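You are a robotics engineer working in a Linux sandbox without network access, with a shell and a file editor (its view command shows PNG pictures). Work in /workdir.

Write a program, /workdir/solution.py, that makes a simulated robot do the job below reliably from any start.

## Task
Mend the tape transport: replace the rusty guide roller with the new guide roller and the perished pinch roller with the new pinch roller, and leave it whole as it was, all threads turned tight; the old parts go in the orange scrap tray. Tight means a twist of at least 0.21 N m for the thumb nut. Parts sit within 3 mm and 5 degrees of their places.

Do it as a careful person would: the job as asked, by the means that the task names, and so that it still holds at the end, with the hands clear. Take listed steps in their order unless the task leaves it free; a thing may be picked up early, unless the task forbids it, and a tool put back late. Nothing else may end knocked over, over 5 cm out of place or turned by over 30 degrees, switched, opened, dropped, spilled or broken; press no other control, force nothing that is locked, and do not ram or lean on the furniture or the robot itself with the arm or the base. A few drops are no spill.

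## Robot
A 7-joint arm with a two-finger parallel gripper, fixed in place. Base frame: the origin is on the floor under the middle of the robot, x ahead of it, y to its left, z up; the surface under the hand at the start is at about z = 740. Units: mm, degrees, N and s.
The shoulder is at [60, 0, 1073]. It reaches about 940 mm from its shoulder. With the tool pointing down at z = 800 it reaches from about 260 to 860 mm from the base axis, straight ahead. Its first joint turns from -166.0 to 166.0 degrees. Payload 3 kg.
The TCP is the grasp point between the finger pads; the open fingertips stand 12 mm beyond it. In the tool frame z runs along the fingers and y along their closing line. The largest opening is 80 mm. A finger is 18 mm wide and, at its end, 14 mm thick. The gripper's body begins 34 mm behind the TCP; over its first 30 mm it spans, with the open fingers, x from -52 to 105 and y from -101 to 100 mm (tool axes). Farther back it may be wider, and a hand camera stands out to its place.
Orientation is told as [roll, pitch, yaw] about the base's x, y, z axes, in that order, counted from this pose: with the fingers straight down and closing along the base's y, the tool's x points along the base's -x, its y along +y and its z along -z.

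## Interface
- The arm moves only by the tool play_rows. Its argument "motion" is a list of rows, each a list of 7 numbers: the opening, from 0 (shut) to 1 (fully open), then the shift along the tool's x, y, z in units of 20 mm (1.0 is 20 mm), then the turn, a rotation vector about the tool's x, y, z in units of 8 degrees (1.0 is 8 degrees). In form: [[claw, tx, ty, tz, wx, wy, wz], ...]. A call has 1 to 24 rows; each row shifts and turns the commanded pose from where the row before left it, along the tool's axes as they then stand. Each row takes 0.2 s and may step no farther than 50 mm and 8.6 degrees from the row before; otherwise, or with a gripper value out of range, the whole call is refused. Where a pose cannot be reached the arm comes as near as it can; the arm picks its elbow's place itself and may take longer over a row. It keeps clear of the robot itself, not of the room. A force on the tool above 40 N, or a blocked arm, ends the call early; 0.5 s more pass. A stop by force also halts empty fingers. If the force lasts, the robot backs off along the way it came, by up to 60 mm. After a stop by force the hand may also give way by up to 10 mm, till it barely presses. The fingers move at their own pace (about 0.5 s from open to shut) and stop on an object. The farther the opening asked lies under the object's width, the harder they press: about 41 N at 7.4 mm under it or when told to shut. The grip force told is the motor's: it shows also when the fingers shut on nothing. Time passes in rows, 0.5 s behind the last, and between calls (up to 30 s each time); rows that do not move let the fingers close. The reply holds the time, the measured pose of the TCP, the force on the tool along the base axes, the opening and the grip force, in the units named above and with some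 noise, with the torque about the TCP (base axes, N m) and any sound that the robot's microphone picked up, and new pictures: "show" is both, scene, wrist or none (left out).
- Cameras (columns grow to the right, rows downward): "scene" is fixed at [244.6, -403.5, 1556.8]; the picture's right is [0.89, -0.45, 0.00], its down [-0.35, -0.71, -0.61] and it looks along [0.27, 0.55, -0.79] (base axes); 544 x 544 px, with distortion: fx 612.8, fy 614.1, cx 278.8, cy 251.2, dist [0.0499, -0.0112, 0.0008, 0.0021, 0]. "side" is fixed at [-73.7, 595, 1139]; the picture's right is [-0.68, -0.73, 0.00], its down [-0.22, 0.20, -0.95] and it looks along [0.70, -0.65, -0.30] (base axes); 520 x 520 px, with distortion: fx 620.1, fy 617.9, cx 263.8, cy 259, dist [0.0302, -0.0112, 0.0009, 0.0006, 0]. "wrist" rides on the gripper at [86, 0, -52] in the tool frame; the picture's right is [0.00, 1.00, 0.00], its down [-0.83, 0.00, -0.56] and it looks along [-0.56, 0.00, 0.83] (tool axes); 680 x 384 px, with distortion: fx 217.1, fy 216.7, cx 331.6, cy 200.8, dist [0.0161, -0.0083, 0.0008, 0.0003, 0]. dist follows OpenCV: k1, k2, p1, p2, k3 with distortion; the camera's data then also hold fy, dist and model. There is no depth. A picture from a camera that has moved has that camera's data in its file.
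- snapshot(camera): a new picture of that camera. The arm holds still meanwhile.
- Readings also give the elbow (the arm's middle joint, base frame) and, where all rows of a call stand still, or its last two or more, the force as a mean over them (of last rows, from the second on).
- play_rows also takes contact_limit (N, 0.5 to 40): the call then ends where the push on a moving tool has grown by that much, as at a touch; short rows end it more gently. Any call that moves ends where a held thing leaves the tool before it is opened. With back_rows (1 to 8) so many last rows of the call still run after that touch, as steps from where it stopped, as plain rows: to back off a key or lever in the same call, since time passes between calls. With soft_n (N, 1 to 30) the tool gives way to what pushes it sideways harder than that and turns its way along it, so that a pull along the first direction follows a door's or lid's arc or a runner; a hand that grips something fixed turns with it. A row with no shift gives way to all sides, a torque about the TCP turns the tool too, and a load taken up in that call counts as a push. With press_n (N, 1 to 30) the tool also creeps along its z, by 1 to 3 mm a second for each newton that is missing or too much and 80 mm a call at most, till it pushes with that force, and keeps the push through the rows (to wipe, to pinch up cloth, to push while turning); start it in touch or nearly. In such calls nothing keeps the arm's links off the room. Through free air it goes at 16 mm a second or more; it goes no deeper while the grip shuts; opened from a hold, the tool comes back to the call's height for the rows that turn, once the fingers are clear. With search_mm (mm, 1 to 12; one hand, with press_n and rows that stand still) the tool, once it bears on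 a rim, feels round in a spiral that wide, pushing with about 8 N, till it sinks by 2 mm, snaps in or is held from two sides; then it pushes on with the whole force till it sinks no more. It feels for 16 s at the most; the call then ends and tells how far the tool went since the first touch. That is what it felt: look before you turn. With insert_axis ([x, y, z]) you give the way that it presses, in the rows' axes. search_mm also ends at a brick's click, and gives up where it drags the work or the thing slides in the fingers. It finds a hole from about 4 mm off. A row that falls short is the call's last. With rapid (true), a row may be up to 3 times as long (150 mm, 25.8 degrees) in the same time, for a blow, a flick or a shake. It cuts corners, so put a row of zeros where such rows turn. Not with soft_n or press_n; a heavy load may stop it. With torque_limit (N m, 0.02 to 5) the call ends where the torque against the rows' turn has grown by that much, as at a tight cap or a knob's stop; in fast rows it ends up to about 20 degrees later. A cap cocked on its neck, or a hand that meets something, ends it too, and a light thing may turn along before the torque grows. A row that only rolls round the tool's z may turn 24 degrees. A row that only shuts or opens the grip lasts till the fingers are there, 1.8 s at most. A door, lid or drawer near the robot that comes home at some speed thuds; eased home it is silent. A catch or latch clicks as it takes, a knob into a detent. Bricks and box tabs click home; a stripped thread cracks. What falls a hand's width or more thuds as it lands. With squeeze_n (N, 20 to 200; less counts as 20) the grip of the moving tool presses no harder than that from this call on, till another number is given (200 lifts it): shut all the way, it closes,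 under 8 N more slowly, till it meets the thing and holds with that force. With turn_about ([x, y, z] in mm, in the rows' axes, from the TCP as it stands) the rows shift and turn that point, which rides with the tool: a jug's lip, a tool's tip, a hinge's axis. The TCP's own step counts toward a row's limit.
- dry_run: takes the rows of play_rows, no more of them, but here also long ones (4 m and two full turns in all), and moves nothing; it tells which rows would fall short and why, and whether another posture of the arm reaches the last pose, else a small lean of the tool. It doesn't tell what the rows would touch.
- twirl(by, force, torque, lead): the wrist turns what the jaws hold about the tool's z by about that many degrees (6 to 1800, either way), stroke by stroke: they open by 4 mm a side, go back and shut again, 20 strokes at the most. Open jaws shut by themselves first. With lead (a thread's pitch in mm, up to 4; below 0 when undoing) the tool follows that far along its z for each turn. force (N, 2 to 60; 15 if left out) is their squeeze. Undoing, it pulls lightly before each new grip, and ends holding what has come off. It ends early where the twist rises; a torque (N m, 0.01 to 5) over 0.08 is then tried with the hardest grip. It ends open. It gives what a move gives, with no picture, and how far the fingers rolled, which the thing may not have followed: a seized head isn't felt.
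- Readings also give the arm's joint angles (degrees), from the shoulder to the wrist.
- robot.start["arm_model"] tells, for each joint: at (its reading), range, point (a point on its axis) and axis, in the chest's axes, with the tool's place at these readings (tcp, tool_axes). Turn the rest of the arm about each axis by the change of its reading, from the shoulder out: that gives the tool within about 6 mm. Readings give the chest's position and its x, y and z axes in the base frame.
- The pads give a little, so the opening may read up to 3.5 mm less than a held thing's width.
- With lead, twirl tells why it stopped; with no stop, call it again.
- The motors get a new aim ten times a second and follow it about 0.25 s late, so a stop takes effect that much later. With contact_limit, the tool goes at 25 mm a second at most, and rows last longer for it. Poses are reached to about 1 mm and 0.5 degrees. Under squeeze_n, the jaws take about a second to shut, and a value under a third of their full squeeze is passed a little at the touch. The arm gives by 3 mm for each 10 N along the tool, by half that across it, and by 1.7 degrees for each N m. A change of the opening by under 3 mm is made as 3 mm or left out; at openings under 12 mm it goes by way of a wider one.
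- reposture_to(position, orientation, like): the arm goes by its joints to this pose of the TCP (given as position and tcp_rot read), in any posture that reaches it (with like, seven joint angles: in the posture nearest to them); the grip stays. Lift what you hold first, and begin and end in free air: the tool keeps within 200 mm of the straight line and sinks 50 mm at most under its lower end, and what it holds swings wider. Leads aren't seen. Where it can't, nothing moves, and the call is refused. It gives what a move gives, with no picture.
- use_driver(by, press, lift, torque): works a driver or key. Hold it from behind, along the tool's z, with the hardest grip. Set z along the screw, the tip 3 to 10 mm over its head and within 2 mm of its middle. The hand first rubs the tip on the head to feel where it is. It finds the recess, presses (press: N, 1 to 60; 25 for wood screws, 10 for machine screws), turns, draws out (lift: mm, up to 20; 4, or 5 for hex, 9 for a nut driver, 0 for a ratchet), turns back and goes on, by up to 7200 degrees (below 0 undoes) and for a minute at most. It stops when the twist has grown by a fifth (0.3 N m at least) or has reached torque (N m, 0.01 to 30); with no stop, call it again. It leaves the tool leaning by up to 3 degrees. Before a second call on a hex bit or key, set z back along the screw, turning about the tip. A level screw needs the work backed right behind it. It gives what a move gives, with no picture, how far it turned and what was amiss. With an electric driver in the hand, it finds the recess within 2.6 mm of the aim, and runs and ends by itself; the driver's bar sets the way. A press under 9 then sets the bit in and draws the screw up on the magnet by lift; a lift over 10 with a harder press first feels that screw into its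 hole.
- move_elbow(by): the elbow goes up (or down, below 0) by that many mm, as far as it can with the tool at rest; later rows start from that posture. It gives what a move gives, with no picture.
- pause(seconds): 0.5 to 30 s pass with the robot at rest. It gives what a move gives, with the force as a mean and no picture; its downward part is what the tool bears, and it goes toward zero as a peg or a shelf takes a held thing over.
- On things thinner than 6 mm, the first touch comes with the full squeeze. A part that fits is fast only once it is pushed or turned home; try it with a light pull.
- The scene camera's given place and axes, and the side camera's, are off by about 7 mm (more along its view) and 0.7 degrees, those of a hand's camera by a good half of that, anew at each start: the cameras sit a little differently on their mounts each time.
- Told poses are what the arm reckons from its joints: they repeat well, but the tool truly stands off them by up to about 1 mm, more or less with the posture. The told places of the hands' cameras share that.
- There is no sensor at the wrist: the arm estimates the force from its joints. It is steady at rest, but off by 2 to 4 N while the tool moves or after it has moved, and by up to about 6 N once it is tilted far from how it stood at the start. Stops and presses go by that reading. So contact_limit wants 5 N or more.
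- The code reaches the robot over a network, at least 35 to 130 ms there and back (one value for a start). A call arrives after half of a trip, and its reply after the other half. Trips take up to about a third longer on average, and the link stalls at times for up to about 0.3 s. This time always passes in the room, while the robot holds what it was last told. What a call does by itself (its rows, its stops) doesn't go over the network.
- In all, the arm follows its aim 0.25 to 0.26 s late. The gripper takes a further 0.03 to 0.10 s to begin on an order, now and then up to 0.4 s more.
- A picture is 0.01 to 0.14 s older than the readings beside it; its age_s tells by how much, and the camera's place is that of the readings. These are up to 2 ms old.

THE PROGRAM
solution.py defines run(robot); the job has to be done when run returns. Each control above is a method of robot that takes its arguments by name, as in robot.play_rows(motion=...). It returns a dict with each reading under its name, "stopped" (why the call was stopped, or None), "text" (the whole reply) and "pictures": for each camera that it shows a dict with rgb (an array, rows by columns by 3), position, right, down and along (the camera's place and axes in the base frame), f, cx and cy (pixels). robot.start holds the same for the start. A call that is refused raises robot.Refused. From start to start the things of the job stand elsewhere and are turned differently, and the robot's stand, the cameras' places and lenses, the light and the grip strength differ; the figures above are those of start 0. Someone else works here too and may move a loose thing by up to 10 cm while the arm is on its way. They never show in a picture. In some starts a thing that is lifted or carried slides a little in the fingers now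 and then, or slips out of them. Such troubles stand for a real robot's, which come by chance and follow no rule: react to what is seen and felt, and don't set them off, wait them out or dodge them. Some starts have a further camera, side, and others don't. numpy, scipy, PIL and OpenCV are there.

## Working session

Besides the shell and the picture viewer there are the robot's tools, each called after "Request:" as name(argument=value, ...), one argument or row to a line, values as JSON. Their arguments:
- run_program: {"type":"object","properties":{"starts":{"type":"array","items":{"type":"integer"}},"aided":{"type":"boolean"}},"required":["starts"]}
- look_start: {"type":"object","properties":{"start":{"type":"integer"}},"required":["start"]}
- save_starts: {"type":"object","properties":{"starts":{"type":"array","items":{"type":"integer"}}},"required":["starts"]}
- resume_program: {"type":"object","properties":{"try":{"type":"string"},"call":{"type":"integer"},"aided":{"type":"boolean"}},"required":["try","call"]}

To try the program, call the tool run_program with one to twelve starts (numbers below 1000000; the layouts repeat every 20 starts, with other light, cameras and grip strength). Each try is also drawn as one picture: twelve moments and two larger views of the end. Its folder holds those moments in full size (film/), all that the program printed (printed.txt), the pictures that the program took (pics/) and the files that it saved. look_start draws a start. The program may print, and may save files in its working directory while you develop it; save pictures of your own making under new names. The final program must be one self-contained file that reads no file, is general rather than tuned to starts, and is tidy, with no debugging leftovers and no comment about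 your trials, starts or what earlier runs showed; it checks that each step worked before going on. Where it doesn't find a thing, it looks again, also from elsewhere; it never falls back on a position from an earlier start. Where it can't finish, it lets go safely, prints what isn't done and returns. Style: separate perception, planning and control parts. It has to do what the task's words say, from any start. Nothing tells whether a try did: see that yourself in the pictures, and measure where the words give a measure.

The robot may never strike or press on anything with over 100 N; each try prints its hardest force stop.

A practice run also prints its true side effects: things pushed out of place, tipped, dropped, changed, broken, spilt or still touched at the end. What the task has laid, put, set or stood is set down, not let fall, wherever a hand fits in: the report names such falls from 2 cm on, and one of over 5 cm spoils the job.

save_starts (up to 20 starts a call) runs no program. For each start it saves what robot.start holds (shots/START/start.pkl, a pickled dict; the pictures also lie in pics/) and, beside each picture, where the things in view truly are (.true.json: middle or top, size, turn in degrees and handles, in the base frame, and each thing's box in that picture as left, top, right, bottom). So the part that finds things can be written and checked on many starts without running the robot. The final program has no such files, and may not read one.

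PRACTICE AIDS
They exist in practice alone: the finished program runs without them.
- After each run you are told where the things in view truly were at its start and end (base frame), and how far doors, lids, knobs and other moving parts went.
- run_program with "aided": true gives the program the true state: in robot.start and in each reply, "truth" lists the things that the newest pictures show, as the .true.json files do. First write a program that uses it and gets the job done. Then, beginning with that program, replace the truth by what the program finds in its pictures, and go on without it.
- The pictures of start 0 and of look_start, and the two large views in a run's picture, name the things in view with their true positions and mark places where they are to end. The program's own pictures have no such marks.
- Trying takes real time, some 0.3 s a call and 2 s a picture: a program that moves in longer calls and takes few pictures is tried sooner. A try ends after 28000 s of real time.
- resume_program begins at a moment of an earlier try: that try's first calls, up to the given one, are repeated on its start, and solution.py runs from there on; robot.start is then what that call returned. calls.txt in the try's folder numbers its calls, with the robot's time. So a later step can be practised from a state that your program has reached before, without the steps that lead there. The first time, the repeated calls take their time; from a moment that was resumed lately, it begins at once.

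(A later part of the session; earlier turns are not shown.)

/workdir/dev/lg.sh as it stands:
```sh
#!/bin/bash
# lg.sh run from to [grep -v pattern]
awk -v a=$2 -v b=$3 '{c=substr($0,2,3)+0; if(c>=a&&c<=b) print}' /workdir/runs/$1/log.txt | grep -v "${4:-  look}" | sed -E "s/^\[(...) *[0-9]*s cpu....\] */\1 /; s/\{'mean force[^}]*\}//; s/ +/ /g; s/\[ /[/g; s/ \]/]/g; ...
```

```bash
cd /workdir && for r in 0 3 4 8; do echo "--- $r"; grep -A400 "screw_down" runs/018_start$r/log.txt | grep "torq\|tighten\|RECOV\|screw" | sed -E "s/^\[(...) *[0-9]*s cpu....\] */\1 /; s/\{'.*//; s/ +/ /g; s/\[ /[/g; s/ \]/]/g; s/STOP stopped in/ST/; s/: the.*//" | cut -c1-120 | head -36; grep " rise " runs/018_start$r/log.txt | awk '{printf "%s %s; ", $(NF-2),$NF}'; echo; done
```

```text
--- 0
220 == screw_down
221 play 11 torq [500.9 49.8 825.3] [-0.1 0.2 -74.6] F [-4. -0.1 1.4] Tz 0.08 w 27.3 
227 play 11 torq [500.7 50.1 824.8] [0. -0.1 -74.8] F [-5.6 3. 3.7] Tz -0.09 w 27.3 
232 play 11 torq [500.9 49.3 824.3] [0.1 0.1 -74.9] F [0.1 -4.6 0.1] Tz 0.13 w 27.3 
236 play 11 torq [500.6 49.2 823.] [0.1 0.1 -74.8] F [-1.3 -2.1 1.4] Tz 0.02 w 27.3 
240 play 11 torq [500.9 49.3 822.3] [0.1 0. -75.1] F [-2.5 -1.7 3.] Tz -0.05 w 27.3 
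245 play 11 torq [500.8 49. 821.9] [0.1 0.1 -75.] F [-2.4 -1.7 3.] Tz -0.04 w 27.3 
249 play 11 torq [500.5 49.1 820.6] [0.1 0. -74.9] F [-1.5 -1.7 0.9] Tz -0.02 w 27.0 
253 play 11 torq [500.7 49.2 819.7] [0.1 0.1 -75.] F [-1.7 -2.1 2.8] Tz 0.0 w 27.0 
258 play 11 torq [500.6 49. 819.] [0. 0.1 -74.6] F [-4. -4.8 0.2] Tz 0.11 w 27.0 
262 play 11 torq [500. 49.8 818.5] [0. 0.1 107.8] F [-3.1 -1. 1.6] Tz 0.08 w 27.0 ST row 4
263 == tighten
285 play 11 torq [500.2 49.5 818.9] [0. 0. 154.9] F [-2.8 -2.4 0.] Tz 0.1 w 27.6 ST row 2
286 == tighten
311 play 11 torq [499.7 49. 818.8] [-0.1 -0.2 126.3] F [-1.6 -2.1 1.] Tz -0.1 w 27.3 ST row 4
312 == tighten
guide 39.4; guide -0.0; pinch 39.3; pinch -0.3; roller 21.9; roller -0.4; thumb 13.6; thumb 5.3; 
--- 3
226 == screw_down
227 play 11 torq [449.8 -50.1 825.6] [0. 0. -85.3] F [-2.1 0. 2.9] Tz 0.17 w 26.8 
232 play 11 torq [449.9 -50. 826.1] [0. 0.1 -86.8] F [-1.2 0.3 5.3] Tz -0.01 w 26.8 
236 play 11 torq [449.9 -50.2 825.3] [-0.1 -0.1 -87.1] F [-0.5 2.8 4.5] Tz 0.0 w 26.8 
241 play 11 torq [449.9 -49.2 823.7] [0. 0. -86.9] F [-2.4 3. 1.7] Tz 0.06 w 26.8 
246 play 11 torq [450. -49.8 823.3] [0. 0.1 -86.7] F [1.2 1.3 1.] Tz 0.06 w 26.8 
250 play 11 torq [449.8 -49.9 822.7] [-0.1 -0.1 -86.7] F [2.1 -3. 2.1] Tz 0.01 w 26.8 
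255 play 11 torq [450.2 -49.4 822.] [0.1 -0.2 -86.7] F [0.5 2. 0.7] Tz -0.08 w 26.7 
261 play 11 torq [449.9 -49.5 822.1] [-0.1 0. -86.6] F [0.2 0.4 1.4] Tz 0.03 w 26.6 
265 play 11 torq [449.8 -49.8 821.8] [-0.1 -0.1 -86.8] F [-1.1 -0.8 5.3] Tz 0.17 w 26.6 
270 play 11 torq [450. -50. 822.1] [0. -0.2 130.5] F [1.6 -0.4 1.8] Tz -0.15 w 26.6 ST row 3
271 == tighten
guide 40.1; guide 0.0; pinch 40.1; pinch 0.0; roller 21.9; roller 0.2; thumb 14.0; thumb 6.6; 
--- 4
228 == screw_down
229 play 11 torq [354.6 423.5 825.7] [0.1 -0.2 -30.2] F [1.9 2.3 -1.1] Tz 0.01 w 27.0 
234 play 11 torq [353.7 424.1 825.3] [0. 0.2 -30.6] F [-3.2 3.2 -2.4] Tz 0.03 w 27.0 
239 play 11 torq [353.8 423.9 824.] [-0.1 -0.1 -30.4] F [1.6 0.1 -0.9] Tz -0.08 w 27.0 
243 play 11 torq [353.7 424. 823.5] [-0.1 -0.1 -30.5] F [2.8 -0.2 2.3] Tz 0.06 w 27.0 
247 play 11 torq [353.5 424.3 822.7] [-0.1 0. -30.7] F [-1.2 -2.9 3.9] Tz 0.05 w 27.0 
253 play 11 torq [354. 423.9 822.4] [-0.1 -0.3 -30.1] F [1.2 1.4 0.5] Tz -0.16 w 27.0 
257 play 11 torq [353.9 424. 821.8] [0. 0. -30.] F [-0.2 0.3 2.1] Tz -0.18 w 27.0 
262 play 11 torq [354.1 423.9 821.5] [0. -0.1 -30.1] F [1.6 -0.4 -1.9] Tz -0.07 w 27.0 
266 play 11 torq [354.1 423.8 820.9] [0.1 0.1 -30.1] F [0.7 1. 3.3] Tz 0.0 w 27.0 
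271 play 11 torq [353.7 423.7 820.2] [0. -0.3 175.6] F [-0.4 0.7 0.9] Tz -0.08 w 26.7 ST row 3
272 == tighten
guide 39.8; guide 1.3; pinch 39.8; pinch 32.6; pinch 40.1; pinch 1.0; roller 22.0; roller -0.4; thumb 14.3; thumb 5.8; 
--- 8
241 == screw_down
242 play 11 torq [388.5 530.9 825.6] [0. 0.1 -26.7] F [-7.3 -1.1 1.5] Tz 0.01 w 26.6 
247 play 11 torq [388.8 530.4 825.2] [0. -0.2 -26.6] F [-2. 0.2 0.6] Tz 0.13 w 26.6 
251 play 11 torq [389.5 530.2 824.5] [0.1 0. -26.7] F [-2.8 -1.3 0.8] Tz 0.0 w 26.6 
255 play 11 torq [389.7 529.9 823.5] [0.1 0. -26.6] F [-1.6 -0.6 3.9] Tz -0.12 w 26.6 
259 play 11 torq [389.4 530. 821.7] [0. -0.1 -26.8] F [0.3 -0.2 0.7] Tz -0.01 w 26.6 
263 play 11 torq [389.2 530.4 820.9] [0. -0.3 -26.6] F [-2.7 -0.6 -0.3] Tz 0.09 w 26.6 
268 play 11 torq [388.6 530.3 820.6] [0.1 0.1 -26.9] F [-6.7 -1.9 1.3] Tz -0.08 w 26.6 
273 play 11 torq [389.3 530. 820.3] [0.1 0. -26.7] F [-1. -0.4 1.6] Tz 0.16 w 26.6 
278 play 11 torq [389. 529.9 819.7] [0. 0.1 -26.9] F [-5.6 0.1 0.1] Tz 0.0 w 26.6 
280 == RECOVER the hand was stopped while turning round the nut
287 == unscrew
341 == screw_down
342 play 11 torq [389.2 529.6 831.1] [-0.1 -0.1 -26.1] F [-2.7 1.4 1.] Tz 0.05 w 26.6 
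348 play 11 torq [388.7 529.6 825.1] [0. -0.1 -27.] F [-6.6 -0.1 0.5] Tz 0.1 w 26.6 
352 play 11 torq [388.6 529.7 824.5] [0. -0.2 -26.8] F [-7.4 -2.8 3.] Tz 0.01 w 26.6 
356 play 11 torq [388.6 529.5 822.9] [0. 0.1 -26.8] F [-4.2 -1.7 2.5] Tz -0.04 w 26.6 
361 play 11 torq [389.3 529.3 822.6] [0. 0. -26.9] F [0. -1.7 3.2] Tz 0.01 w 26.6 
365 play 11 torq [389.2 529.2 821.] [0. 0. -26.9] F [-3.5 -0.7 1.] Tz -0.05 w 26.6 
370 play 11 torq [389. 529.3 820.6] [0. -0.2 -26.8] F [-3.4 0.4 2.1] Tz 0.01 w 26.6 
374 play 11 torq [389.5 529.1 819.2] [0. -0.3 -26.9] F [0.8 -1. 0.4] Tz 0.06 w 26.6 
378 play 11 torq [390.3 528.4 819.] [0. -0.3 -27.2] F [-1.7 -4.8 2.9] Tz 0.1 w 26.6 
383 play 11 torq [394. 530.8 819.3] [-0.1 0.1 128.6] F [-0.4 -1.2 0.4] Tz 0.14 w 26.6 ST row 6
384 == tighten
404 == unscrew
460 == screw_down
461 play 11 torq [395.2 526.9 829.9] [0.1 0. -25.7] F [-4.1 -4.7 2.9] Tz -0.13 w 26.6 
466 play 11 torq [395.2 526.6 824.9] [0. 0. -27.6] F [-6.2 0. 0.1] Tz 0.09 w 26.6 
471 play 11 torq [396. 526.1 823.8] [0.1 0.1 -27.4] F [-0.1 -0.1 0.7] Tz 0.01 w 26.6 
476 play 11 torq [395.2 526.3 822.8] [0. 0.2 -28.] F [-5.3 -2.7 0.7] Tz 0.0 w 26.6 
481 play 11 torq [395.3 526.5 822.6] [0. -0.1 -27.6] F [-3.6 1.4 0.7] Tz 0.0 w 26.6 
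485 play 11 torq [395.7 526.3 821.4] [0. -0.2 -27.5] F [-3.6 -0.1 0.8] Tz -0.06 w 26.6 
489 play 11 torq [395.9 525.9 820.4] [0. -0.1 -27.6] F [-1.2 -0.2 1.7] Tz 0.02 w 26.6 
493 play 11 torq [395.6 525.9 819.] [0.1 -0.2 -27.4] F [-3.3 -0.2 0.7] Tz 0.13 w 26.6 
497 play 11 torq [395.2 526.2 819.] [0.1 -0.1 -27.3] F [-2.9 0.2 2.9] Tz 0.1 w 26.6 
499 == RECOVER the hand was stopped while turning round the nut
guide 40.0; guide 0.1; pinch 40.1; pinch 31.8; pinch 39.8; pinch -0.4; roller 21.8; roller -0.6; thumb 14.0; thumb 5.9; thumb 13.9; thumb 5.7; thumb 14.3; thumb 5.6; 
```

```bash
cd /workdir && echo S0; dev/lg.sh 018_start0 262 328 | grep play | awk '{for(i=1;i<=NF;i++) if($i=="Tz") t=$(i+1); match($0,/\] \[[^]]*\]/); split(substr($0,RSTART+3,RLENGTH-4),a," "); printf "%s:%s ", a[3], t}'; for r in 3 4; do echo; echo S$r; dev/lg.sh 018_start$r 270 285 | grep play | awk '{for(i=1;i<=NF;i++) if($i=="Tz") t=$(i+1); match($0,/\] \[[^]]*\]/); split(substr($0,RSTART+3,RLENGTH-4),a," "); printf "%s:%s ", a[3], t}'; done; echo; echo S8; dev/lg.sh 018_start8 275 286 | cut -c1-170;  dev/lg.sh 018_start8 378 403 | cut -c1-140
```

```text
S0
107.8:0.08 107.8:0.05 45.4:-0.08 45.9:-0.11 41.3:0.35 36.1:0.32 30.8:0.06 25.7:0.05 21.3:0.21 16.5:0.5 11.2:0.25 6.1:0.26 0.8:0.17 -4.:-0.03 -9.:0.18 -13.3:0.41 -18.6:0.25 -23.8:0.2 -29.1:0.03 -34.:0.13 -34.5:0.02 165.9:-0.01 165.7:-0.07 154.9:0.1 162.6:-0.16 53.9:0.02 48.:-0.1 46.4:-0.03 46.5:-0.11 42.1:0.26 36.7:0.24 31.5:0.19 26.7:-0.03 21.4:0.03 17.2:0.37 12.:0.4 6.7:0.17 1.7:0.16 -3.3:0.07 -8.6:-0.07 -12.9:0.29 -17.9:0.45 -22.9:0.23 -28.1:0.3 -33.5:0.24 -33.5:0.05 167.1:0.03 165.1:0.08 165.2:0.33 126.3:-0.1 126.8:-0.02 45.7:0.1 45.9:-0.01 41.8:0.48 36.6:0.33 31.5:0.18 26.4:0.25 21.:-0.09 16.7:0.51 12.1:0.36 6.6:0.5 6.1:0.17 6.1:-0.09 6.1:-0.1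 6.1:-0.13 6.1:-0.07 
S3
130.5:-0.15 130.6:0.08 33.7:0.1 34.:0.08 29.7:0.49 24.4:0.36 19.2:0.3 18.7:0.12 18.7:-0.04 18.7:-0.05 18.7:0.06 -5.5:0.05 
S4
-150.1:0.0 175.6:-0.08 176.4:-0.05 90.2:-0.07 90.6:-0.04 90.5:-0.06 86.2:0.13 81.6:0.18 76.9:0.49 71.3:0.24 66.2:0.4 65.6:0.03 65.6:-0.18 66.:-0.17 66.:-0.17 65.5:0.0 
S8
275 play 11 [388.8 530. 819.5] [0. 0. -146.4] F [-2.2 0.4 -0.3] Tz -0.01 w 37.8 
276 play 1 [390.2 529.9 820.6] [0. 0. -146.7] F [-2.6 -0.3 -0.3] Tz -0.05 w 37.8 
277 play 1 [389.8 530.3 820.6] [0. 0. -146.7] F [-3.3 1. -0.2] Tz -0.02 w 26.6 
278 play 11 torq [389. 529.9 819.7] [0. 0.1 -26.9] F [-5.6 0.1 0.1] Tz 0.0 w 26.6 
279 play 1 [390.1 529.7 819.6] [0. 0.1 -26.9] F [-1.7 0.9 -0.3] Tz -0.07 w 37.8 
280 play 11 [390.3 530.2 819.3] [0. 0.3 -170.9] F [-0.6 -0.9 1.1] Tz -0.08 w 37.8 STOP stopped in row 11: the force on the tool passed its limit at 40 N (the {'stopped in
280 == RECOVER the hand was stopped while turning round the nut
281 play 6 cont [390.2 530.4 848.] [0. 0.3 -171.1] F [-1.4 -0.6 -0.4] Tz -0.12 w 37.8 
281 == pick_up thumb nut
281 == aim_at thumb nut
282 play 1 [390.1 530.5 847.9] [0. 0.3 -171.1] F [-1.4 -0.6 -0.5] Tz -0.13 w 80.0 
283 play 8 [389.4 529.8 879.6] [-0.1 -0.1 149.9] F [-2.2 -0.7 0.6] Tz 0.06 w 80.0 
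284 see plate 0.86 [412.4 554.8 762.3] tilt 0 yaw -44.2 err [-1.6 0.8 -14.7] tt 0 yaw -45.0 
284 see thumb nut 0.59 [388.9 530.4 815.2] tilt 0 yaw -44.2 err [-1.1 0.4 1.2] tt 0 yaw 168.0 
285 play 1 [389.4 529.7 879.3] [-0.1 -0.1 149.6] F [-2.5 -0.8 0.8] Tz 0.09 w 38.4 
286 play 4 [388.8 530.3 848.] [-0.1 -0.1 149.6] F [-1.5 -0.6 1.6] Tz 0.1 w 38.4 
378 play 11 torq [390.3 528.4 819.] [0. -0.3 -27.2] F [-1.7 -4.8 2.9] Tz 0.1 w 26.6 
379 play 1 [388.6 529.7 817.9] [0. -0.3 -26.7] F [-1.9 -1.1 -0.2] Tz 0.06 w 37.8 
380 play 11 [390.1 527.3 819.2] [0.3 0. -146.5] F [-2.6 -5.7 3.1] Tz -0.15 w 38.1 
381 play 1 [390.4 527.7 819.2] [0. 0. -146.5] F [-1.8 -6.2 4.4] Tz -0.16 w 38.4 
382 play 1 [393.5 525.3 819.4] [0.1 0. -146.9] F [3.6 -12.2 4.2] Tz -0.04 w 26.6 
383 play 11 torq [394. 530.8 819.3] [-0.1 0.1 128.6] F [-0.4 -1.2 0.4] Tz 0.14 w 26.6 STOP stopped in row 6: the torque grew by the amount a
384 play 1 [394. 530.8 819.2] [-0.1 0.1 128.4] F [-0.9 -1.4 0.1] Tz 0.11 w 37.8 
384 == tighten
385 play 2 [394.1 530.9 819.3] [0. -0.2 92.9] F [-2.7 -1.5 0.1] Tz 0.06 w 37.8 
386 play 1 [393. 531.6 819.6] [0. -0.2 93.3] F [-2.9 -1. 0.] Tz 0.07 w 37.8 
387 play 1 [395.3 531.5 819.6] [0. 0.3 93.3] F [0.3 -1.9 0.7] Tz 0.01 w 26.9 
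388 play 2 [395.7 531.5 819.6] [0.1 0.3 88.7] F [1.8 -1.1 0.8] Tz 0.01 w 26.9 
389 play 2 [396. 531.5 819.6] [0.2 0.2 83.8] F [4. 0.2 0.3] Tz 0.16 w 26.9 
390 play 2 [396.4 531.4 819.6] [-0.1 0. 78.7] F [3.6 -0.4 0.6] Tz 0.14 w 26.9 
391 play 2 [396.8 531.3 819.5] [0. -0.1 73.7] F [4.6 0. 0.4] Tz 0.34 w 26.9 
392 play 2 [397.1 531.2 819.5] [-0.1 0.1 68.9] F [5.1 -0.8 0.1] Tz 0.26 w 26.9 
393 play 2 [397.3 531. 819.5] [-0.1 -0.1 64.1] F [6.5 -0.6 0.3] Tz 0.41 w 26.9 
394 play 2 [397.6 530.8 819.5] [-0.1 -0.2 59.1] F [6.7 0.9 0.9] Tz 0.29 w 26.9 
395 play 2 [397.6 530.1 819.6] [-0.3 0. 54.2] F [6.8 -2.6 0.9] Tz 0.59 w 26.9 
396 play 1 [397.6 530.1 819.5] [-0.3 0. 54.1] F [-2.9 -0.2 0.8] Tz 0.15 w 38.1 
397 play 6 cont [393.4 531.3 846.9] [-0.3 0. 53.6] F [-1.6 -1.3 1.2] Tz 0.0 w 38.1 
397 == pick_up thumb nut
397 == aim_at thumb nut
398 play 1 [393.2 531.5 847.] [0. 0.1 53.6] F [-1.9 -1.5 1.9] Tz 0.01 w 79.7 
399 play 14 [398.3 530.5 880.3] [0. 0.3 130.1] F [-3. 0.6 0.9] Tz -0.05 w 79.7 
400 play 1 [397.9 530.5 879.2] [0.3 -0.1 130.] F [-2.3 0.5 1.6] Tz -0.02 w 79.7 
401 see plate 0.12 [412.1 557.5 762.5] tilt 0 yaw -43.8 err [6.1 -1.5 -14.5] tt 0 yaw -18.0 REJECTED
401 see plate 0.85 [405.1 559.6 762.8] tilt 0 yaw -17.5 err [-0.9 0.6 -14.2] tt 0 yaw -18.0 
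401 see thumb nut 0.68 [394.5 527.6 814.4] tilt 1 yaw -19.8 err [-1.5 0.6 0.4] tt 0 yaw -74.0 
402 play 1 [397.8 530.5 879.2] [0.3 -0.1 130.] F [-2.3 0.4 1.4] Tz -0.02 w 38.1 
403 play 4 [393.6 527.4 850.6] [0.3 -0.1 130.] F [-0.8 -1.1 2.3] Tz 0.02 w 38.1 
```

```bash
cd /workdir && for r in 4 8; do n=$(grep "RECOVER the new pinch" runs/018_start$r/log.txt | cut -c2-4); dev/lg.sh 018_start$r $((n-9)) $((n+10)) | cut -c1-150; echo; done
```

```text
173 play 1 [162.6 664.6 760.] [-0.2 18.1 138.5] F [-1. 3.2 1.1] Tz -0.02 w 38.9 
174 play 7 cont [162.1 665. 793.9] [-0.2 18.1 138.4] F [1.5 0.9 -2.7] Tz -0.28 w 38.9 
175 held new pinch roller 0.81 [-0.3 -0.1 4.] skew 0.3 moved [0.6 -0.1 0.1 -0.1 -0.2 0.] err [-0.8 0.4 0.8] tt 18 yaw -145.0
175 == fit new pinch roller
176 play 20 [387. 390.9 842.9] [0.2 0. 149.9] F [1.1 1.3 -1.3] Tz 0.24 w 38.9 
176 == line_up new pinch roller
177 held new pinch roller 0.82 [-1.2 -0. 8.8] skew 1.7 moved [-0.7 0. 4.6 0.1 -1.5 0.] err [-0.5 -0.5 0.5] tt 2 yaw -132.0
177 see plate 0.81 [377.2 448.2 762.1] tilt 0 yaw -44.9 err [-0.8 0.2 -14.9] tt 0 yaw -45.0 
178 play 1 [386.7 391.1 834.5] [-0.2 0.2 150.4] F [1.1 0.8 -1.] Tz 0.07 w 38.9 
179 held new pinch roller 0.82 [-1.2 -0. 8.8] skew 1.7 moved [-0.3 -0. 0.2 0. -0. 0.] err [-0.5 -0.2 0.9] tt 1 yaw -131.0
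179 see plate 0.78 [377.9 447.4 762.] tilt 0 yaw -44.9 err [-0.1 -0.6 -15.] tt 0 yaw -45.0 
180 play 1 [388.4 390.7 834.3] [0.3 0. 149.8] F [0.7 1.2 -1.2] Tz -0.02 w 38.9 
181 held new pinch roller 0.83 [-1.2 -0. 8.8] skew 1.8 moved [-0.3 -0. 0.2 -0. -0.1 0.] err [-0.3 0.6 0.4] tt 2 yaw -132.0
181 see plate 0.79 [377.9 447.8 761.9] tilt 0 yaw -44.9 err [-0.1 -0.2 -15.1] tt 0 yaw -45.0 
181 rise new pinch roller 39.8
182 play 14 cont [388.4 391. 827.1] [0.2 0. 149.8] F [-0.2 -0.3 0.6] Tz 0.01 w 38.9 STOP stopped in row 5: the force on the tool changed by as much as
182 rise new pinch roller 32.6
182 == RECOVER the new pinch roller didn't slide down its pin
183 play 4 cont [388.2 390.3 843.1] [0.2 0. 149.8] F [0.5 1.9 -2.7] Tz 0.08 w 38.9 
183 == fit new pinch roller
184 play 22 [385.3 390.9 847.] [0.3 -0.3 0.4] F [2.2 1.1 -2.6] Tz -0.09 w 38.9 
184 == line_up new pinch roller
185 held new pinch roller 0.80 [-1.1 -0.1 8.8] skew 1.7 moved [-0.1 -0. 0.1 0.1 0.1 0.] err [-0. 0. 0.3] tt 2 yaw 79.0
185 see plate 0.87 [377.4 448.4 762.2] tilt 0 yaw -45.0 err [-0.6 0.4 -14.8] tt 0 yaw -45.0 
186 play 2 [384. 391.7 834.8] [0. 0.2 -0.1] F [0.1 1.1 -0.4] Tz 0.14 w 38.9 
187 held new pinch roller 0.81 [-1.1 -0. 8.8] skew 1.7 moved [-0.2 0. 0.2 -0. 0. -0.] err [-0.4 -0.3 1.] tt 2 yaw 78.0
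187 see plate 0.82 [377.3 448.1 762.1] tilt 0 yaw -45.0 err [-0.7 0.1 -14.9] tt 0 yaw -45.0 
188 play 1 [385.6 391.2 834.8] [0. 0.2 -0.1] F [-0.6 1.6 -0.5] Tz 0.14 w 38.9 
189 held new pinch roller 0.82 [-1.1 -0. 8.8] skew 1.7 moved [-0.2 -0. 0.2 0. 0. 0.] err [-0.1 0.6 1.] tt 1 yaw 78.0
189 see plate 0.83 [377.2 448.5 762.1] tilt 0 yaw -45.0 err [-0.8 0.5 -14.9] tt 0 yaw -45.0 
189 rise new pinch roller 40.1
190 play 14 cont [385.5 391.4 795.7] [0. 0.2 -0.1] F [0.2 -1.6 2.] Tz 0.02 w 38.9 STOP stopped in row 14: the force on the tool changed by as much as 
190 rise new pinch roller 1.0
191 play 1 [385.5 391.3 795.6] [0. 0.2 -0.1] F [0.2 -1.6 1.2] Tz 0.02 w 49.9 
192 play 6 cont [385.5 391.4 823.4] [0. 0.2 -0.1] F [0.3 0.3 -1.3] Tz -0.05 w 49.9 
192 == inspect new pinch roller

176 play 1 [251.1 676. 766.2] [0.1 0. -140.2] F [-1.7 0.3 1.] Tz 0.08 w 39.0 
177 play 6 cont [251. 675.8 791.8] [0.1 0. -140.2] F [-0.8 0.3 -0.7] Tz -0.01 w 39.0 
178 held new pinch roller 0.77 [-0.3 -0.1 4.] skew 0.6 moved [0.2 -0.1 -1. -0.4 0.4 -0.] err [-1.2 0.2 0.7] tt 0 yaw -179.0
178 == fit new pinch roller
179 play 17 [422.8 498.2 843.8] [-0.1 -0.1 -169.9] F [-0.2 0.1 0.9] Tz 0.03 w 39.0 
180 play 1 [421.6 498.4 843.9] [0. -0.1 -169.9] F [-0.2 0. 0.] Tz 0.03 w 39.0 
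181 play 1 [422.6 498.4 842.] [-0.1 -0.1 -170.5] F [-1.4 0.3 0.2] Tz 0.02 w 39.0 
181 == line_up new pinch roller
182 held new pinch roller 0.76 [-0.4 -0.2 4.1] skew 0.2 moved [0.3 -0.1 -0.1 0.2 -0.2 -0.] err [-1.2 1.1 1.1] tt 0 yaw 150.0
182 see plate 0.76 [412.8 555. 763.] tilt 0 yaw -44.5 err [-1.2 -0. -14.] tt 0 yaw -45.0 
183 play 2 [422.7 498.3 831.3] [0.1 0.5 -169.9] F [-1.2 -0.7 0.4] Tz 0.16 w 39.0 
184 held new pinch roller 0.78 [-0.3 -0.1 4.] skew 0.4 moved [0.4 0.1 -0.3 -0.1 0.1 -0.] err [-1.3 1. 1.1] tt 1 yaw 151.0
184 see plate 0.76 [412.5 555. 762.9] tilt 0 yaw -44.4 err [-1.5 0. -14.1] tt 0 yaw -45.0 
184 rise new pinch roller 40.1
185 play 14 cont [421.9 498.6 823.] [0.1 0.4 -169.9] F [-3.8 -0.5 0.8] Tz 0.0 w 39.0 STOP stopped in row 6: the force on the tool changed by as much a
185 rise new pinch roller 31.8
185 == RECOVER the new pinch roller didn't slide down its pin
186 play 4 cont [422.7 497.8 842.6] [0.1 0.4 -169.9] F [-1.5 0.2 -0.8] Tz -0.09 w 39.0 
186 == fit new pinch roller
187 play 24 [422.8 498.7 842.] [-0.1 0.4 21.4] F [-1.6 -0.5 0.5] Tz 0.07 w 39.0 
188 play 8 [422.6 498.4 842.3] [-0.1 0.2 -29.7] F [-1.5 0.2 -0.8] Tz 0.08 w 39.0 
189 play 1 [421.4 498.7 843.1] [-0.1 0.1 -30.2] F [-1.5 0. -0.6] Tz 0.1 w 39.0 
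189 == line_up new pinch roller
190 held new pinch roller 0.74 [-0.3 -0.2 4.1] skew 0.7 moved [0.3 -0. -0.2 -0.3 -0.4 0.] err [-0.8 -0.5 0.9] tt 0 yaw -69.0
190 see plate 0.83 [412.3 555.2 762.7] tilt 0 yaw -44.6 err [-1.7 0.2 -14.3] tt 0 yaw -45.0 
191 play 2 [421.2 498.2 830.9] [0. -0.3 -30.2] F [-1.2 -0.5 1.6] Tz 0.05 w 39.0 
192 held new pinch roller 0.72 [-0.3 -0.2 4.] skew 0.6 moved [0.4 -0. -0.3 0.1 -0.1 0.] err [-0.8 -0.2 0.9] tt 1 yaw -69.0
192 see plate 0.83 [411.9 555.6 762.9] tilt 0 yaw -44.6 err [-2.1 0.6 -14.1] tt 0 yaw -45.0 
192 rise new pinch roller 39.8
193 play 14 cont [421.2 498.3 790.7] [0. -0.3 -30.2] F [-2.3 -0.9 6.] Tz 0.16 w 39.0 
193 rise new pinch roller -0.4
194 play 1 [421.2 498.3 790.6] [0. -0.3 -30.2] F [-1.4 0.5 2.] Tz 0.14 w 50.2 
195 play 8 cont [421.4 499.3 825.6] [0. -0.3 -30.2] F [-3.3 0.1 0.1] Tz -0.06 w 50.2 
195 == inspect new pinch roller
```

```bash
cd /workdir; wc -l src/*; cat src/80_job.py
```

```text
  126 src/10_geometry.py
  232 src/20_shapes.py
  158 src/30_models.py
  142 src/40_view.py
  119 src/45_fit.py
  249 src/47_find.py
   74 src/50_scene.py
   77 src/55_eyes.py
  264 src/60_plan.py
  129 src/70_arm.py
  366 src/80_job.py
 1936 total


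class Worker:
    """The skills that the job is made of: looking, taking, setting down and fitting."""
    HOVER = 60.0

    def __init__(self, robot):
        self.arm = Arm(robot)
        self.eyes = Eyes(robot, self.arm)
        self.table = None

    @property
    def scene(self):
        return self.eyes.scene

    # Moving

    def loads(self):
        arm = self.arm
        return [(hand_shape(round(arm.opening)), np.eye(4))] + ([(arm.part.shape, arm.held)] if arm.part else [])

    def travel(self, goal):
        route = plan_route(self.arm.aim, goal, self.loads(), Obstacles(self.scene))
        self.arm.pass_through(route, 25.0 if self.arm.part else 40.0)
        self.arm.settle(goal)

    def clear_above(self, tool, least):
        """The pose above a tool pose, by at least some height, that can be travelled to."""
        return raised(tool, Obstacles(self.scene).lowest_clear(tool, self.loads(), tool[2, 3] + least) - tool[2, 3])

    def lower_to(self, goal, short, beyond=0.0):
        """Feel down to a pose; the tool may stop short of it, or go beyond it, by the given amounts."""
        above = self.clear_above(goal, 10.0)
        self.travel(above)
        self.arm.feel(goal[2, 3] - above[2, 3] - beyond)
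        if self.arm.pose[2, 3] > goal[2, 3] + short:
            self.scene.blocked.append(goal)
            raise Mishap("something is in the way")

    def withdraw(self):
        """Feel straight up until the hand and its load are clear."""
        height = self.clear_above(self.arm.aim, 0.0)[2, 3] - self.arm.aim[2, 3]
        return height < 1 or self.arm.feel(height, step=5.0)

    def look_from(self, tool):
        self.travel(self.clear_above(tool, 0.0))
        self.eyes.look()

    # Looking

    def survey(self, plate):
        """Look at the transport from all round, which also tells how the hand's camera sits."""
        self.eyes.scene = Scene(plate)
        self.arm.open(FULL_OPENING)
        self.look_from(viewpoint(plate[:3, 3], 200, 0))
        sighting = find_assembly(self.eyes.view, TABLE)
        if sighting is None or sighting.score < FAINT:
            return False
        self.eyes.scene = Scene(level(sighting.pose))
        views = [self.eyes.view]
        for yaw in (-70, 10, 90, 165):
            self.look_from(viewpoint(place(self.scene.plate, [0, -27, 0]), 104, yaw))
            views.append(self.eyes.view)
        for view in views:
            view.in_front = [(finger_shape(self.arm.opening), view.tool, 5.0)]
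        correction, sighting = calibrate(views, self.scene.plate, self.arm.opening)
        if sighting.score < SURE:
            return False
        self.eyes.scene, self.eyes.correction = Scene(sighting.pose), correction
        return True

    def find_transport(self):
        robot = self.arm.robot
        views = [View(picture) for picture in robot.start["pictures"].values()]
        for lookout in sweep_poses(self.arm.aim):
            sightings = [sighting for sighting in (find_assembly(view, TABLE) for view in views) if sighting]
            best = max(sightings, key=lambda one: one.score, default=None)
            if best and best.score >= FAINT and self.survey(level(best.pose)):
                return
            self.arm.pass_through([raised(self.arm.aim, lookout[2, 3] - self.arm.aim[2, 3])]
                                  + sweep(raised(self.arm.aim, lookout[2, 3] - self.arm.aim[2, 3]), lookout, 40.0), 40.0)
            views = [self.eyes.take(camera) for camera in robot.start["pictures"]]
        raise Stuck("the tape transport wasn't found")

    def take_stock(self):
        """Map the bare table, and find the tray, the board and the new rollers."""
        self.look_from(viewpoint(place(self.scene.plate, [0, -90, 0]), 180, 130))
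        self.table = BareTable(self.scene.plate, self.eyes.view)
        self.table.add(self.eyes.view)
        self.look_from(viewpoint(self.scene.plate[:3, 3], 200, 0))
        self.table.add(self.eyes.view)
        if not self.eyes.check_support(TRAY):
            self.look_for_support(TRAY)
        if not self.eyes.check_support(BOARD):
            self.look_for_support(BOARD)
        board = self.scene.poses[BOARD][:3, 3]
        self.look_from(viewpoint(board, 150, 0))
        self.eyes.check_support(BOARD)
        self.table.add(self.eyes.view)
        for part in (NEW_PINCH, NEW_GUIDE):
            self.scene.lost[part] = board
            self.eyes.search(part, board, 150)

    def look_for_support(self, shape):
        for _, tool in search_poses(self.scene.poses.get(shape, self.scene.plate)[:3, 3], self.scene):
            self.look_from(raised(tool, 40))
            if self.eyes.check_support(shape):
                return
        raise Stuck(f"the {shape.name} wasn't found")

    def look_for(self, part):
        """Search for a part from several places, and make sure of it from close by."""
        if part.shape in self.scene.poses and self.inspect(part):
            return
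        for middle, tool in search_poses(self.scene.lost[part], self.scene):
            self.look_from(tool)
            self.eyes.check_around(middle, part)
            if self.eyes.search(part, middle, 160, FAINT) and self.inspect(part):
                return
        raise Stuck(f"the {part.name} wasn't found")

    def check_around(self, point, part, needed):
        if needed in self.eyes.check_around(point, part):
            self.look_for_support(needed)
            raise Mishap(f"the {needed.name} had to be looked for")

    def recheck(self, part):
        """Bring a part and what is round it up to date with the newest picture."""
        self.check_around(self.scene.poses[part.shape][:3, 3], part, PLATE if self.scene.is_on_pin(part) else None)
        if not self.eyes.check_part(part):
            return False
        self.scene.lost.pop(part, None)
        return True

    def inspect(self, part):
        """Look at a part from close by, from a second side if need be; return whether it is there."""
        self.arm.open(FULL_OPENING)
        for yaw in looking_yaws(self.arm.aim):
            self.look_from(viewpoint(self.scene.poses[part.shape][:3, 3], self.HOVER + 5, yaw))
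            if self.recheck(part):
                return True
        self.scene.lose(part)
        return False

    # Taking

    def aim_at(self, part):
        """Hover over a part until a picture bears out the plan for taking it."""
        self.arm.open(FULL_OPENING)
        before = None
        for _ in range(5):
            grasp = plan_grasp(part, self.scene, self.arm.aim, self.arm.reaches)
            if grasp is None:
                self.inspect(part)
                raise Mishap(f"the hand doesn't fit round the {part.name}")
            if before is not None and flat_distance(grasp[:3, 3], before[:3, 3]) < 10:
                return grasp
            self.look_from(raised(grasp, self.HOVER))
            if not (self.recheck(part) or self.inspect(part)):
                raise Mishap(f"the {part.name} isn't where it was")
            before = self.arm.aim
        raise Mishap(f"the {part.name} isn't seen in the same place twice")

    def grip(self, part):
        self.arm.shut()
        if not 5 < self.arm.opening < part.width + 2:
            raise Mishap(f"the fingers missed the {part.name}")
        self.arm.hold(part, squared(part, inverse(self.arm.pose) @ self.scene.poses.pop(part.shape)))

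    def release(self):
        part = self.arm.part
        self.scene.move(part.shape, upright(part, self.arm.pose @ self.arm.held))
        self.arm.open(opening_for(part))

    def pick_up(self, part):
        grasp = self.aim_at(part)
        self.arm.open(opening_for(part))
        self.lower_to(grasp, short=2.5)
        if part is NUT and self.scene.is_on_pin(NUT):
            self.unscrew()
        else:
            self.grip(part)
        bottom = self.arm.aim[2, 3]
        if not self.withdraw():
            self.arm.feel(bottom - self.arm.aim[2, 3])
            self.release()
            raise Mishap(f"the {part.name} didn't come free")
        self.eyes.look()
        self.eyes.check_held()

    # Setting down

    def set_down(self, part, plan, support=None):
        """Stand the held part where a plan says, having looked at the place."""
        before = None
        for _ in range(4):
            tool = plan()
            if tool is None:
                raise Mishap(f"there is no room for the {part.name}")
            if before is not None and flat_distance(tool[:3, 3], before[:3, 3]) < 20:
                break
            self.look_from(raised(tool, 35))
            self.eyes.check_held()
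            self.check_around((tool @ self.arm.held)[:3, 3], part, support)
            before = tool
        self.lower_to(tool, short=6.0, beyond=1.5)
        self.release()
        self.withdraw()

    def set_aside(self, part):
        arm = self.arm
        self.set_down(part, lambda: plan_setting_aside(part, arm.held, self.scene, self.table, arm.aim, arm.reaches))

    def scrap(self, part):
        arm = self.arm
        self.set_down(part, lambda: plan_scrapping(part, arm.held, self.scene, arm.aim, arm.reaches), TRAY)

    # Fitting

    def line_up(self, part, height):
        """Bring the held part to a height over its seat, as the pictures show both."""
        arm = self.arm
        for _ in range(4):
            self.eyes.look()
            if not (self.eyes.check_held() and self.eyes.check_support(PLATE)):
                raise Mishap(f"the {part.name} and its pin weren't seen together")
            goal = raised(seating_pose(part, arm.held, self.scene, yaw_of(arm.aim)), height)
            error = difference(self.eyes.view.tool, goal)
            if np.linalg.norm(error[:2]) < 0.7 and abs(error[2]) < 3 and np.linalg.norm(error[3:]) < 0.7:
                return
            if np.linalg.norm(error[:2]) > 6:
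                self.travel(goal)
            else:
                arm.home_in(goal, self.eyes.view.tool)

    def rise_over_seat(self, part):
        return (self.arm.pose @ self.arm.held)[2, 3] - self.scene.seat(part)[2, 3]

    def fit(self, part):
        """Slide the held part down its pin; screw it down if it is the nut."""
        arm = self.arm
        if skew_of(part, arm.held) > MOST_SKEW:
            return self.set_aside(part)
        yaws = [bearing(self.scene.plate[:3, 3]) + STROKE_START + STROKE] if part is NUT else range(0, 360, 10)
        tool = plan_seating(part, arm.held, self.scene, arm.aim, arm.reaches, yaws)
        if tool is None:
            return self.set_aside(part)
        pin = part.pin_top - part.seat[2, 3] + part.height / 2
        rest = NUT_RISE if part is NUT else 0.0
        self.travel(self.clear_above(tool, pin + 6))
        self.line_up(part, pin + 6)
        arm.feel(rest - self.rise_over_seat(part) - (6.0 if part is NUT else 1.5), step=3.0)
        if self.rise_over_seat(part) > rest + (1.2 if part is NUT else 2.5):
            self.scene.blocked.append(tool)
            raise Mishap(f"the {part.name} didn't slide down its pin")
        if part is NUT:
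            self.screw_down()
        else:
            self.release()
        self.withdraw()

    # The thumb nut

    def grip_nut(self, yaw):
        """Turn the open hand round the nut to a yaw, counted from its bearing, and grip it."""
        middle = self.scene.poses[NUT.shape][:3, 3]
        angle = bearing(middle) + yaw - wound_yaw(self.arm.aim)
        if abs(angle) > 3 and not self.arm.roll(angle, 0.0):
            raise Mishap("the hand was stopped while turning round the nut")
        self.arm.settle(tool_pose(middle + NUT.grip_height * UP, yaw_of(self.arm.aim)))
        self.grip(NUT)

    def unscrew(self):
        """Undo the nut stroke by stroke; end holding it."""
        rise = self.scene.off_seat(NUT)[1]
        strokes = int(np.ceil(max(NUT_RISE + 1.2 - max(rise - 1.0, 0), 1.0) / STROKE_LEAD))
        for stroke in range(strokes):
            if stroke:
                self.release()
            self.grip_nut(STROKE_START)
            if not self.arm.roll(STROKE, STROKE_LEAD):
                self.release()
                raise Mishap("the nut didn't turn")

    def screw_down(self):
        """Run the held nut down its thread until it bears, then tighten it."""
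        for stroke in range(int((NUT_RISE + 3) / STROKE_LEAD)):
            if stroke:
                self.grip_nut(STROKE_START + STROKE)
            free = self.arm.roll(-STROKE, -STROKE_LEAD, torque_limit=0.3)
            self.release()
            if not free and self.tighten():
                return
        raise Mishap("the nut doesn't draw tight")

    def tighten(self):
        """Turn the nut on in small steps; return whether the twist rose to tight."""
        self.grip_nut(STROKE_START + STROKE / 2)
        twists = []
        for _ in range(16):
            self.arm.follow([self.arm.aim @ frame(rotation=about_z(5.0))] * 2)
            twists.append(self.arm.twist)
            if len(twists) >= 3 and np.mean(twists[-3:]) >= 0.35:
                break
        self.release()
        self.tight = np.mean(twists[-3:]) >= 0.28
        return self.tight

    # Whole steps

    def recover(self, mishap):
        """Get the hand clear after a mishap, and forget the place of a part that was dropped."""
        arm = self.arm
        if isinstance(mishap, Dropped):
            self.scene.lost[arm.part] = (arm.pose @ arm.held)[:3, 3]
            arm.open(opening_for(arm.part))
        elif arm.part is None and arm.opening < 25:
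            arm.open(25.0)
        self.withdraw()

    def bring(self, part, deliver, arrived):
        """Deliver a part, as often as it takes, until a picture shows that it has arrived."""
        mishap = None
        self.scene.blocked.clear()
        for _ in range(ATTEMPTS):
            try:
                if mishap:
                    self.recover(mishap)
                mishap = None
                if self.arm.part is None:
                    if part in self.scene.lost:
                        self.look_for(part)
                    if arrived(part):
                        if self.inspect(part) and arrived(part):
                            return
                        continue
                    self.pick_up(part)
                deliver(part)
            except Mishap as error:
                print(f"Trying again: {error}.")
                mishap = error
        raise Stuck(f"the {part.name} couldn't be brought to its place")


def run(robot):
    worker = Worker(robot)
    worker.tight = False
    steps = [
        ("take off the thumb nut", NUT, worker.set_aside, lambda part: worker.scene.is_set_aside(part)),
        ("take off the bridge", BRIDGE, worker.set_aside, lambda part: worker.scene.is_set_aside(part)),
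        ("scrap the rusty guide roller", OLD_GUIDE, worker.scrap, lambda part: worker.scene.leaves_room(part)),
        ("fit the new guide roller", NEW_GUIDE, worker.fit, lambda part: worker.scene.is_seated(part)),
        ("scrap the perished pinch roller", OLD_PINCH, worker.scrap, lambda part: worker.scene.is_scrapped(part)),
        ("fit the new pinch roller", NEW_PINCH, worker.fit, lambda part: worker.scene.is_seated(part)),
        ("put the bridge back", BRIDGE, worker.fit, lambda part: worker.scene.is_seated(part)),
        ("tighten the thumb nut", NUT, worker.fit, lambda part: worker.scene.is_seated(part) and worker.tight),
    ]
    try:
        worker.find_transport()
        worker.take_stock()
        while steps:
            worker.bring(*steps[0][1:])
            print("Done:", steps.pop(0)[0])
        worker.look_from(viewpoint(worker.scene.plate[:3, 3], 200, 0))
    except (Stuck, Mishap) as error:
        print(f"Stopped: {error}. Not done: {', '.join(step[0] for step in steps)}.")
```

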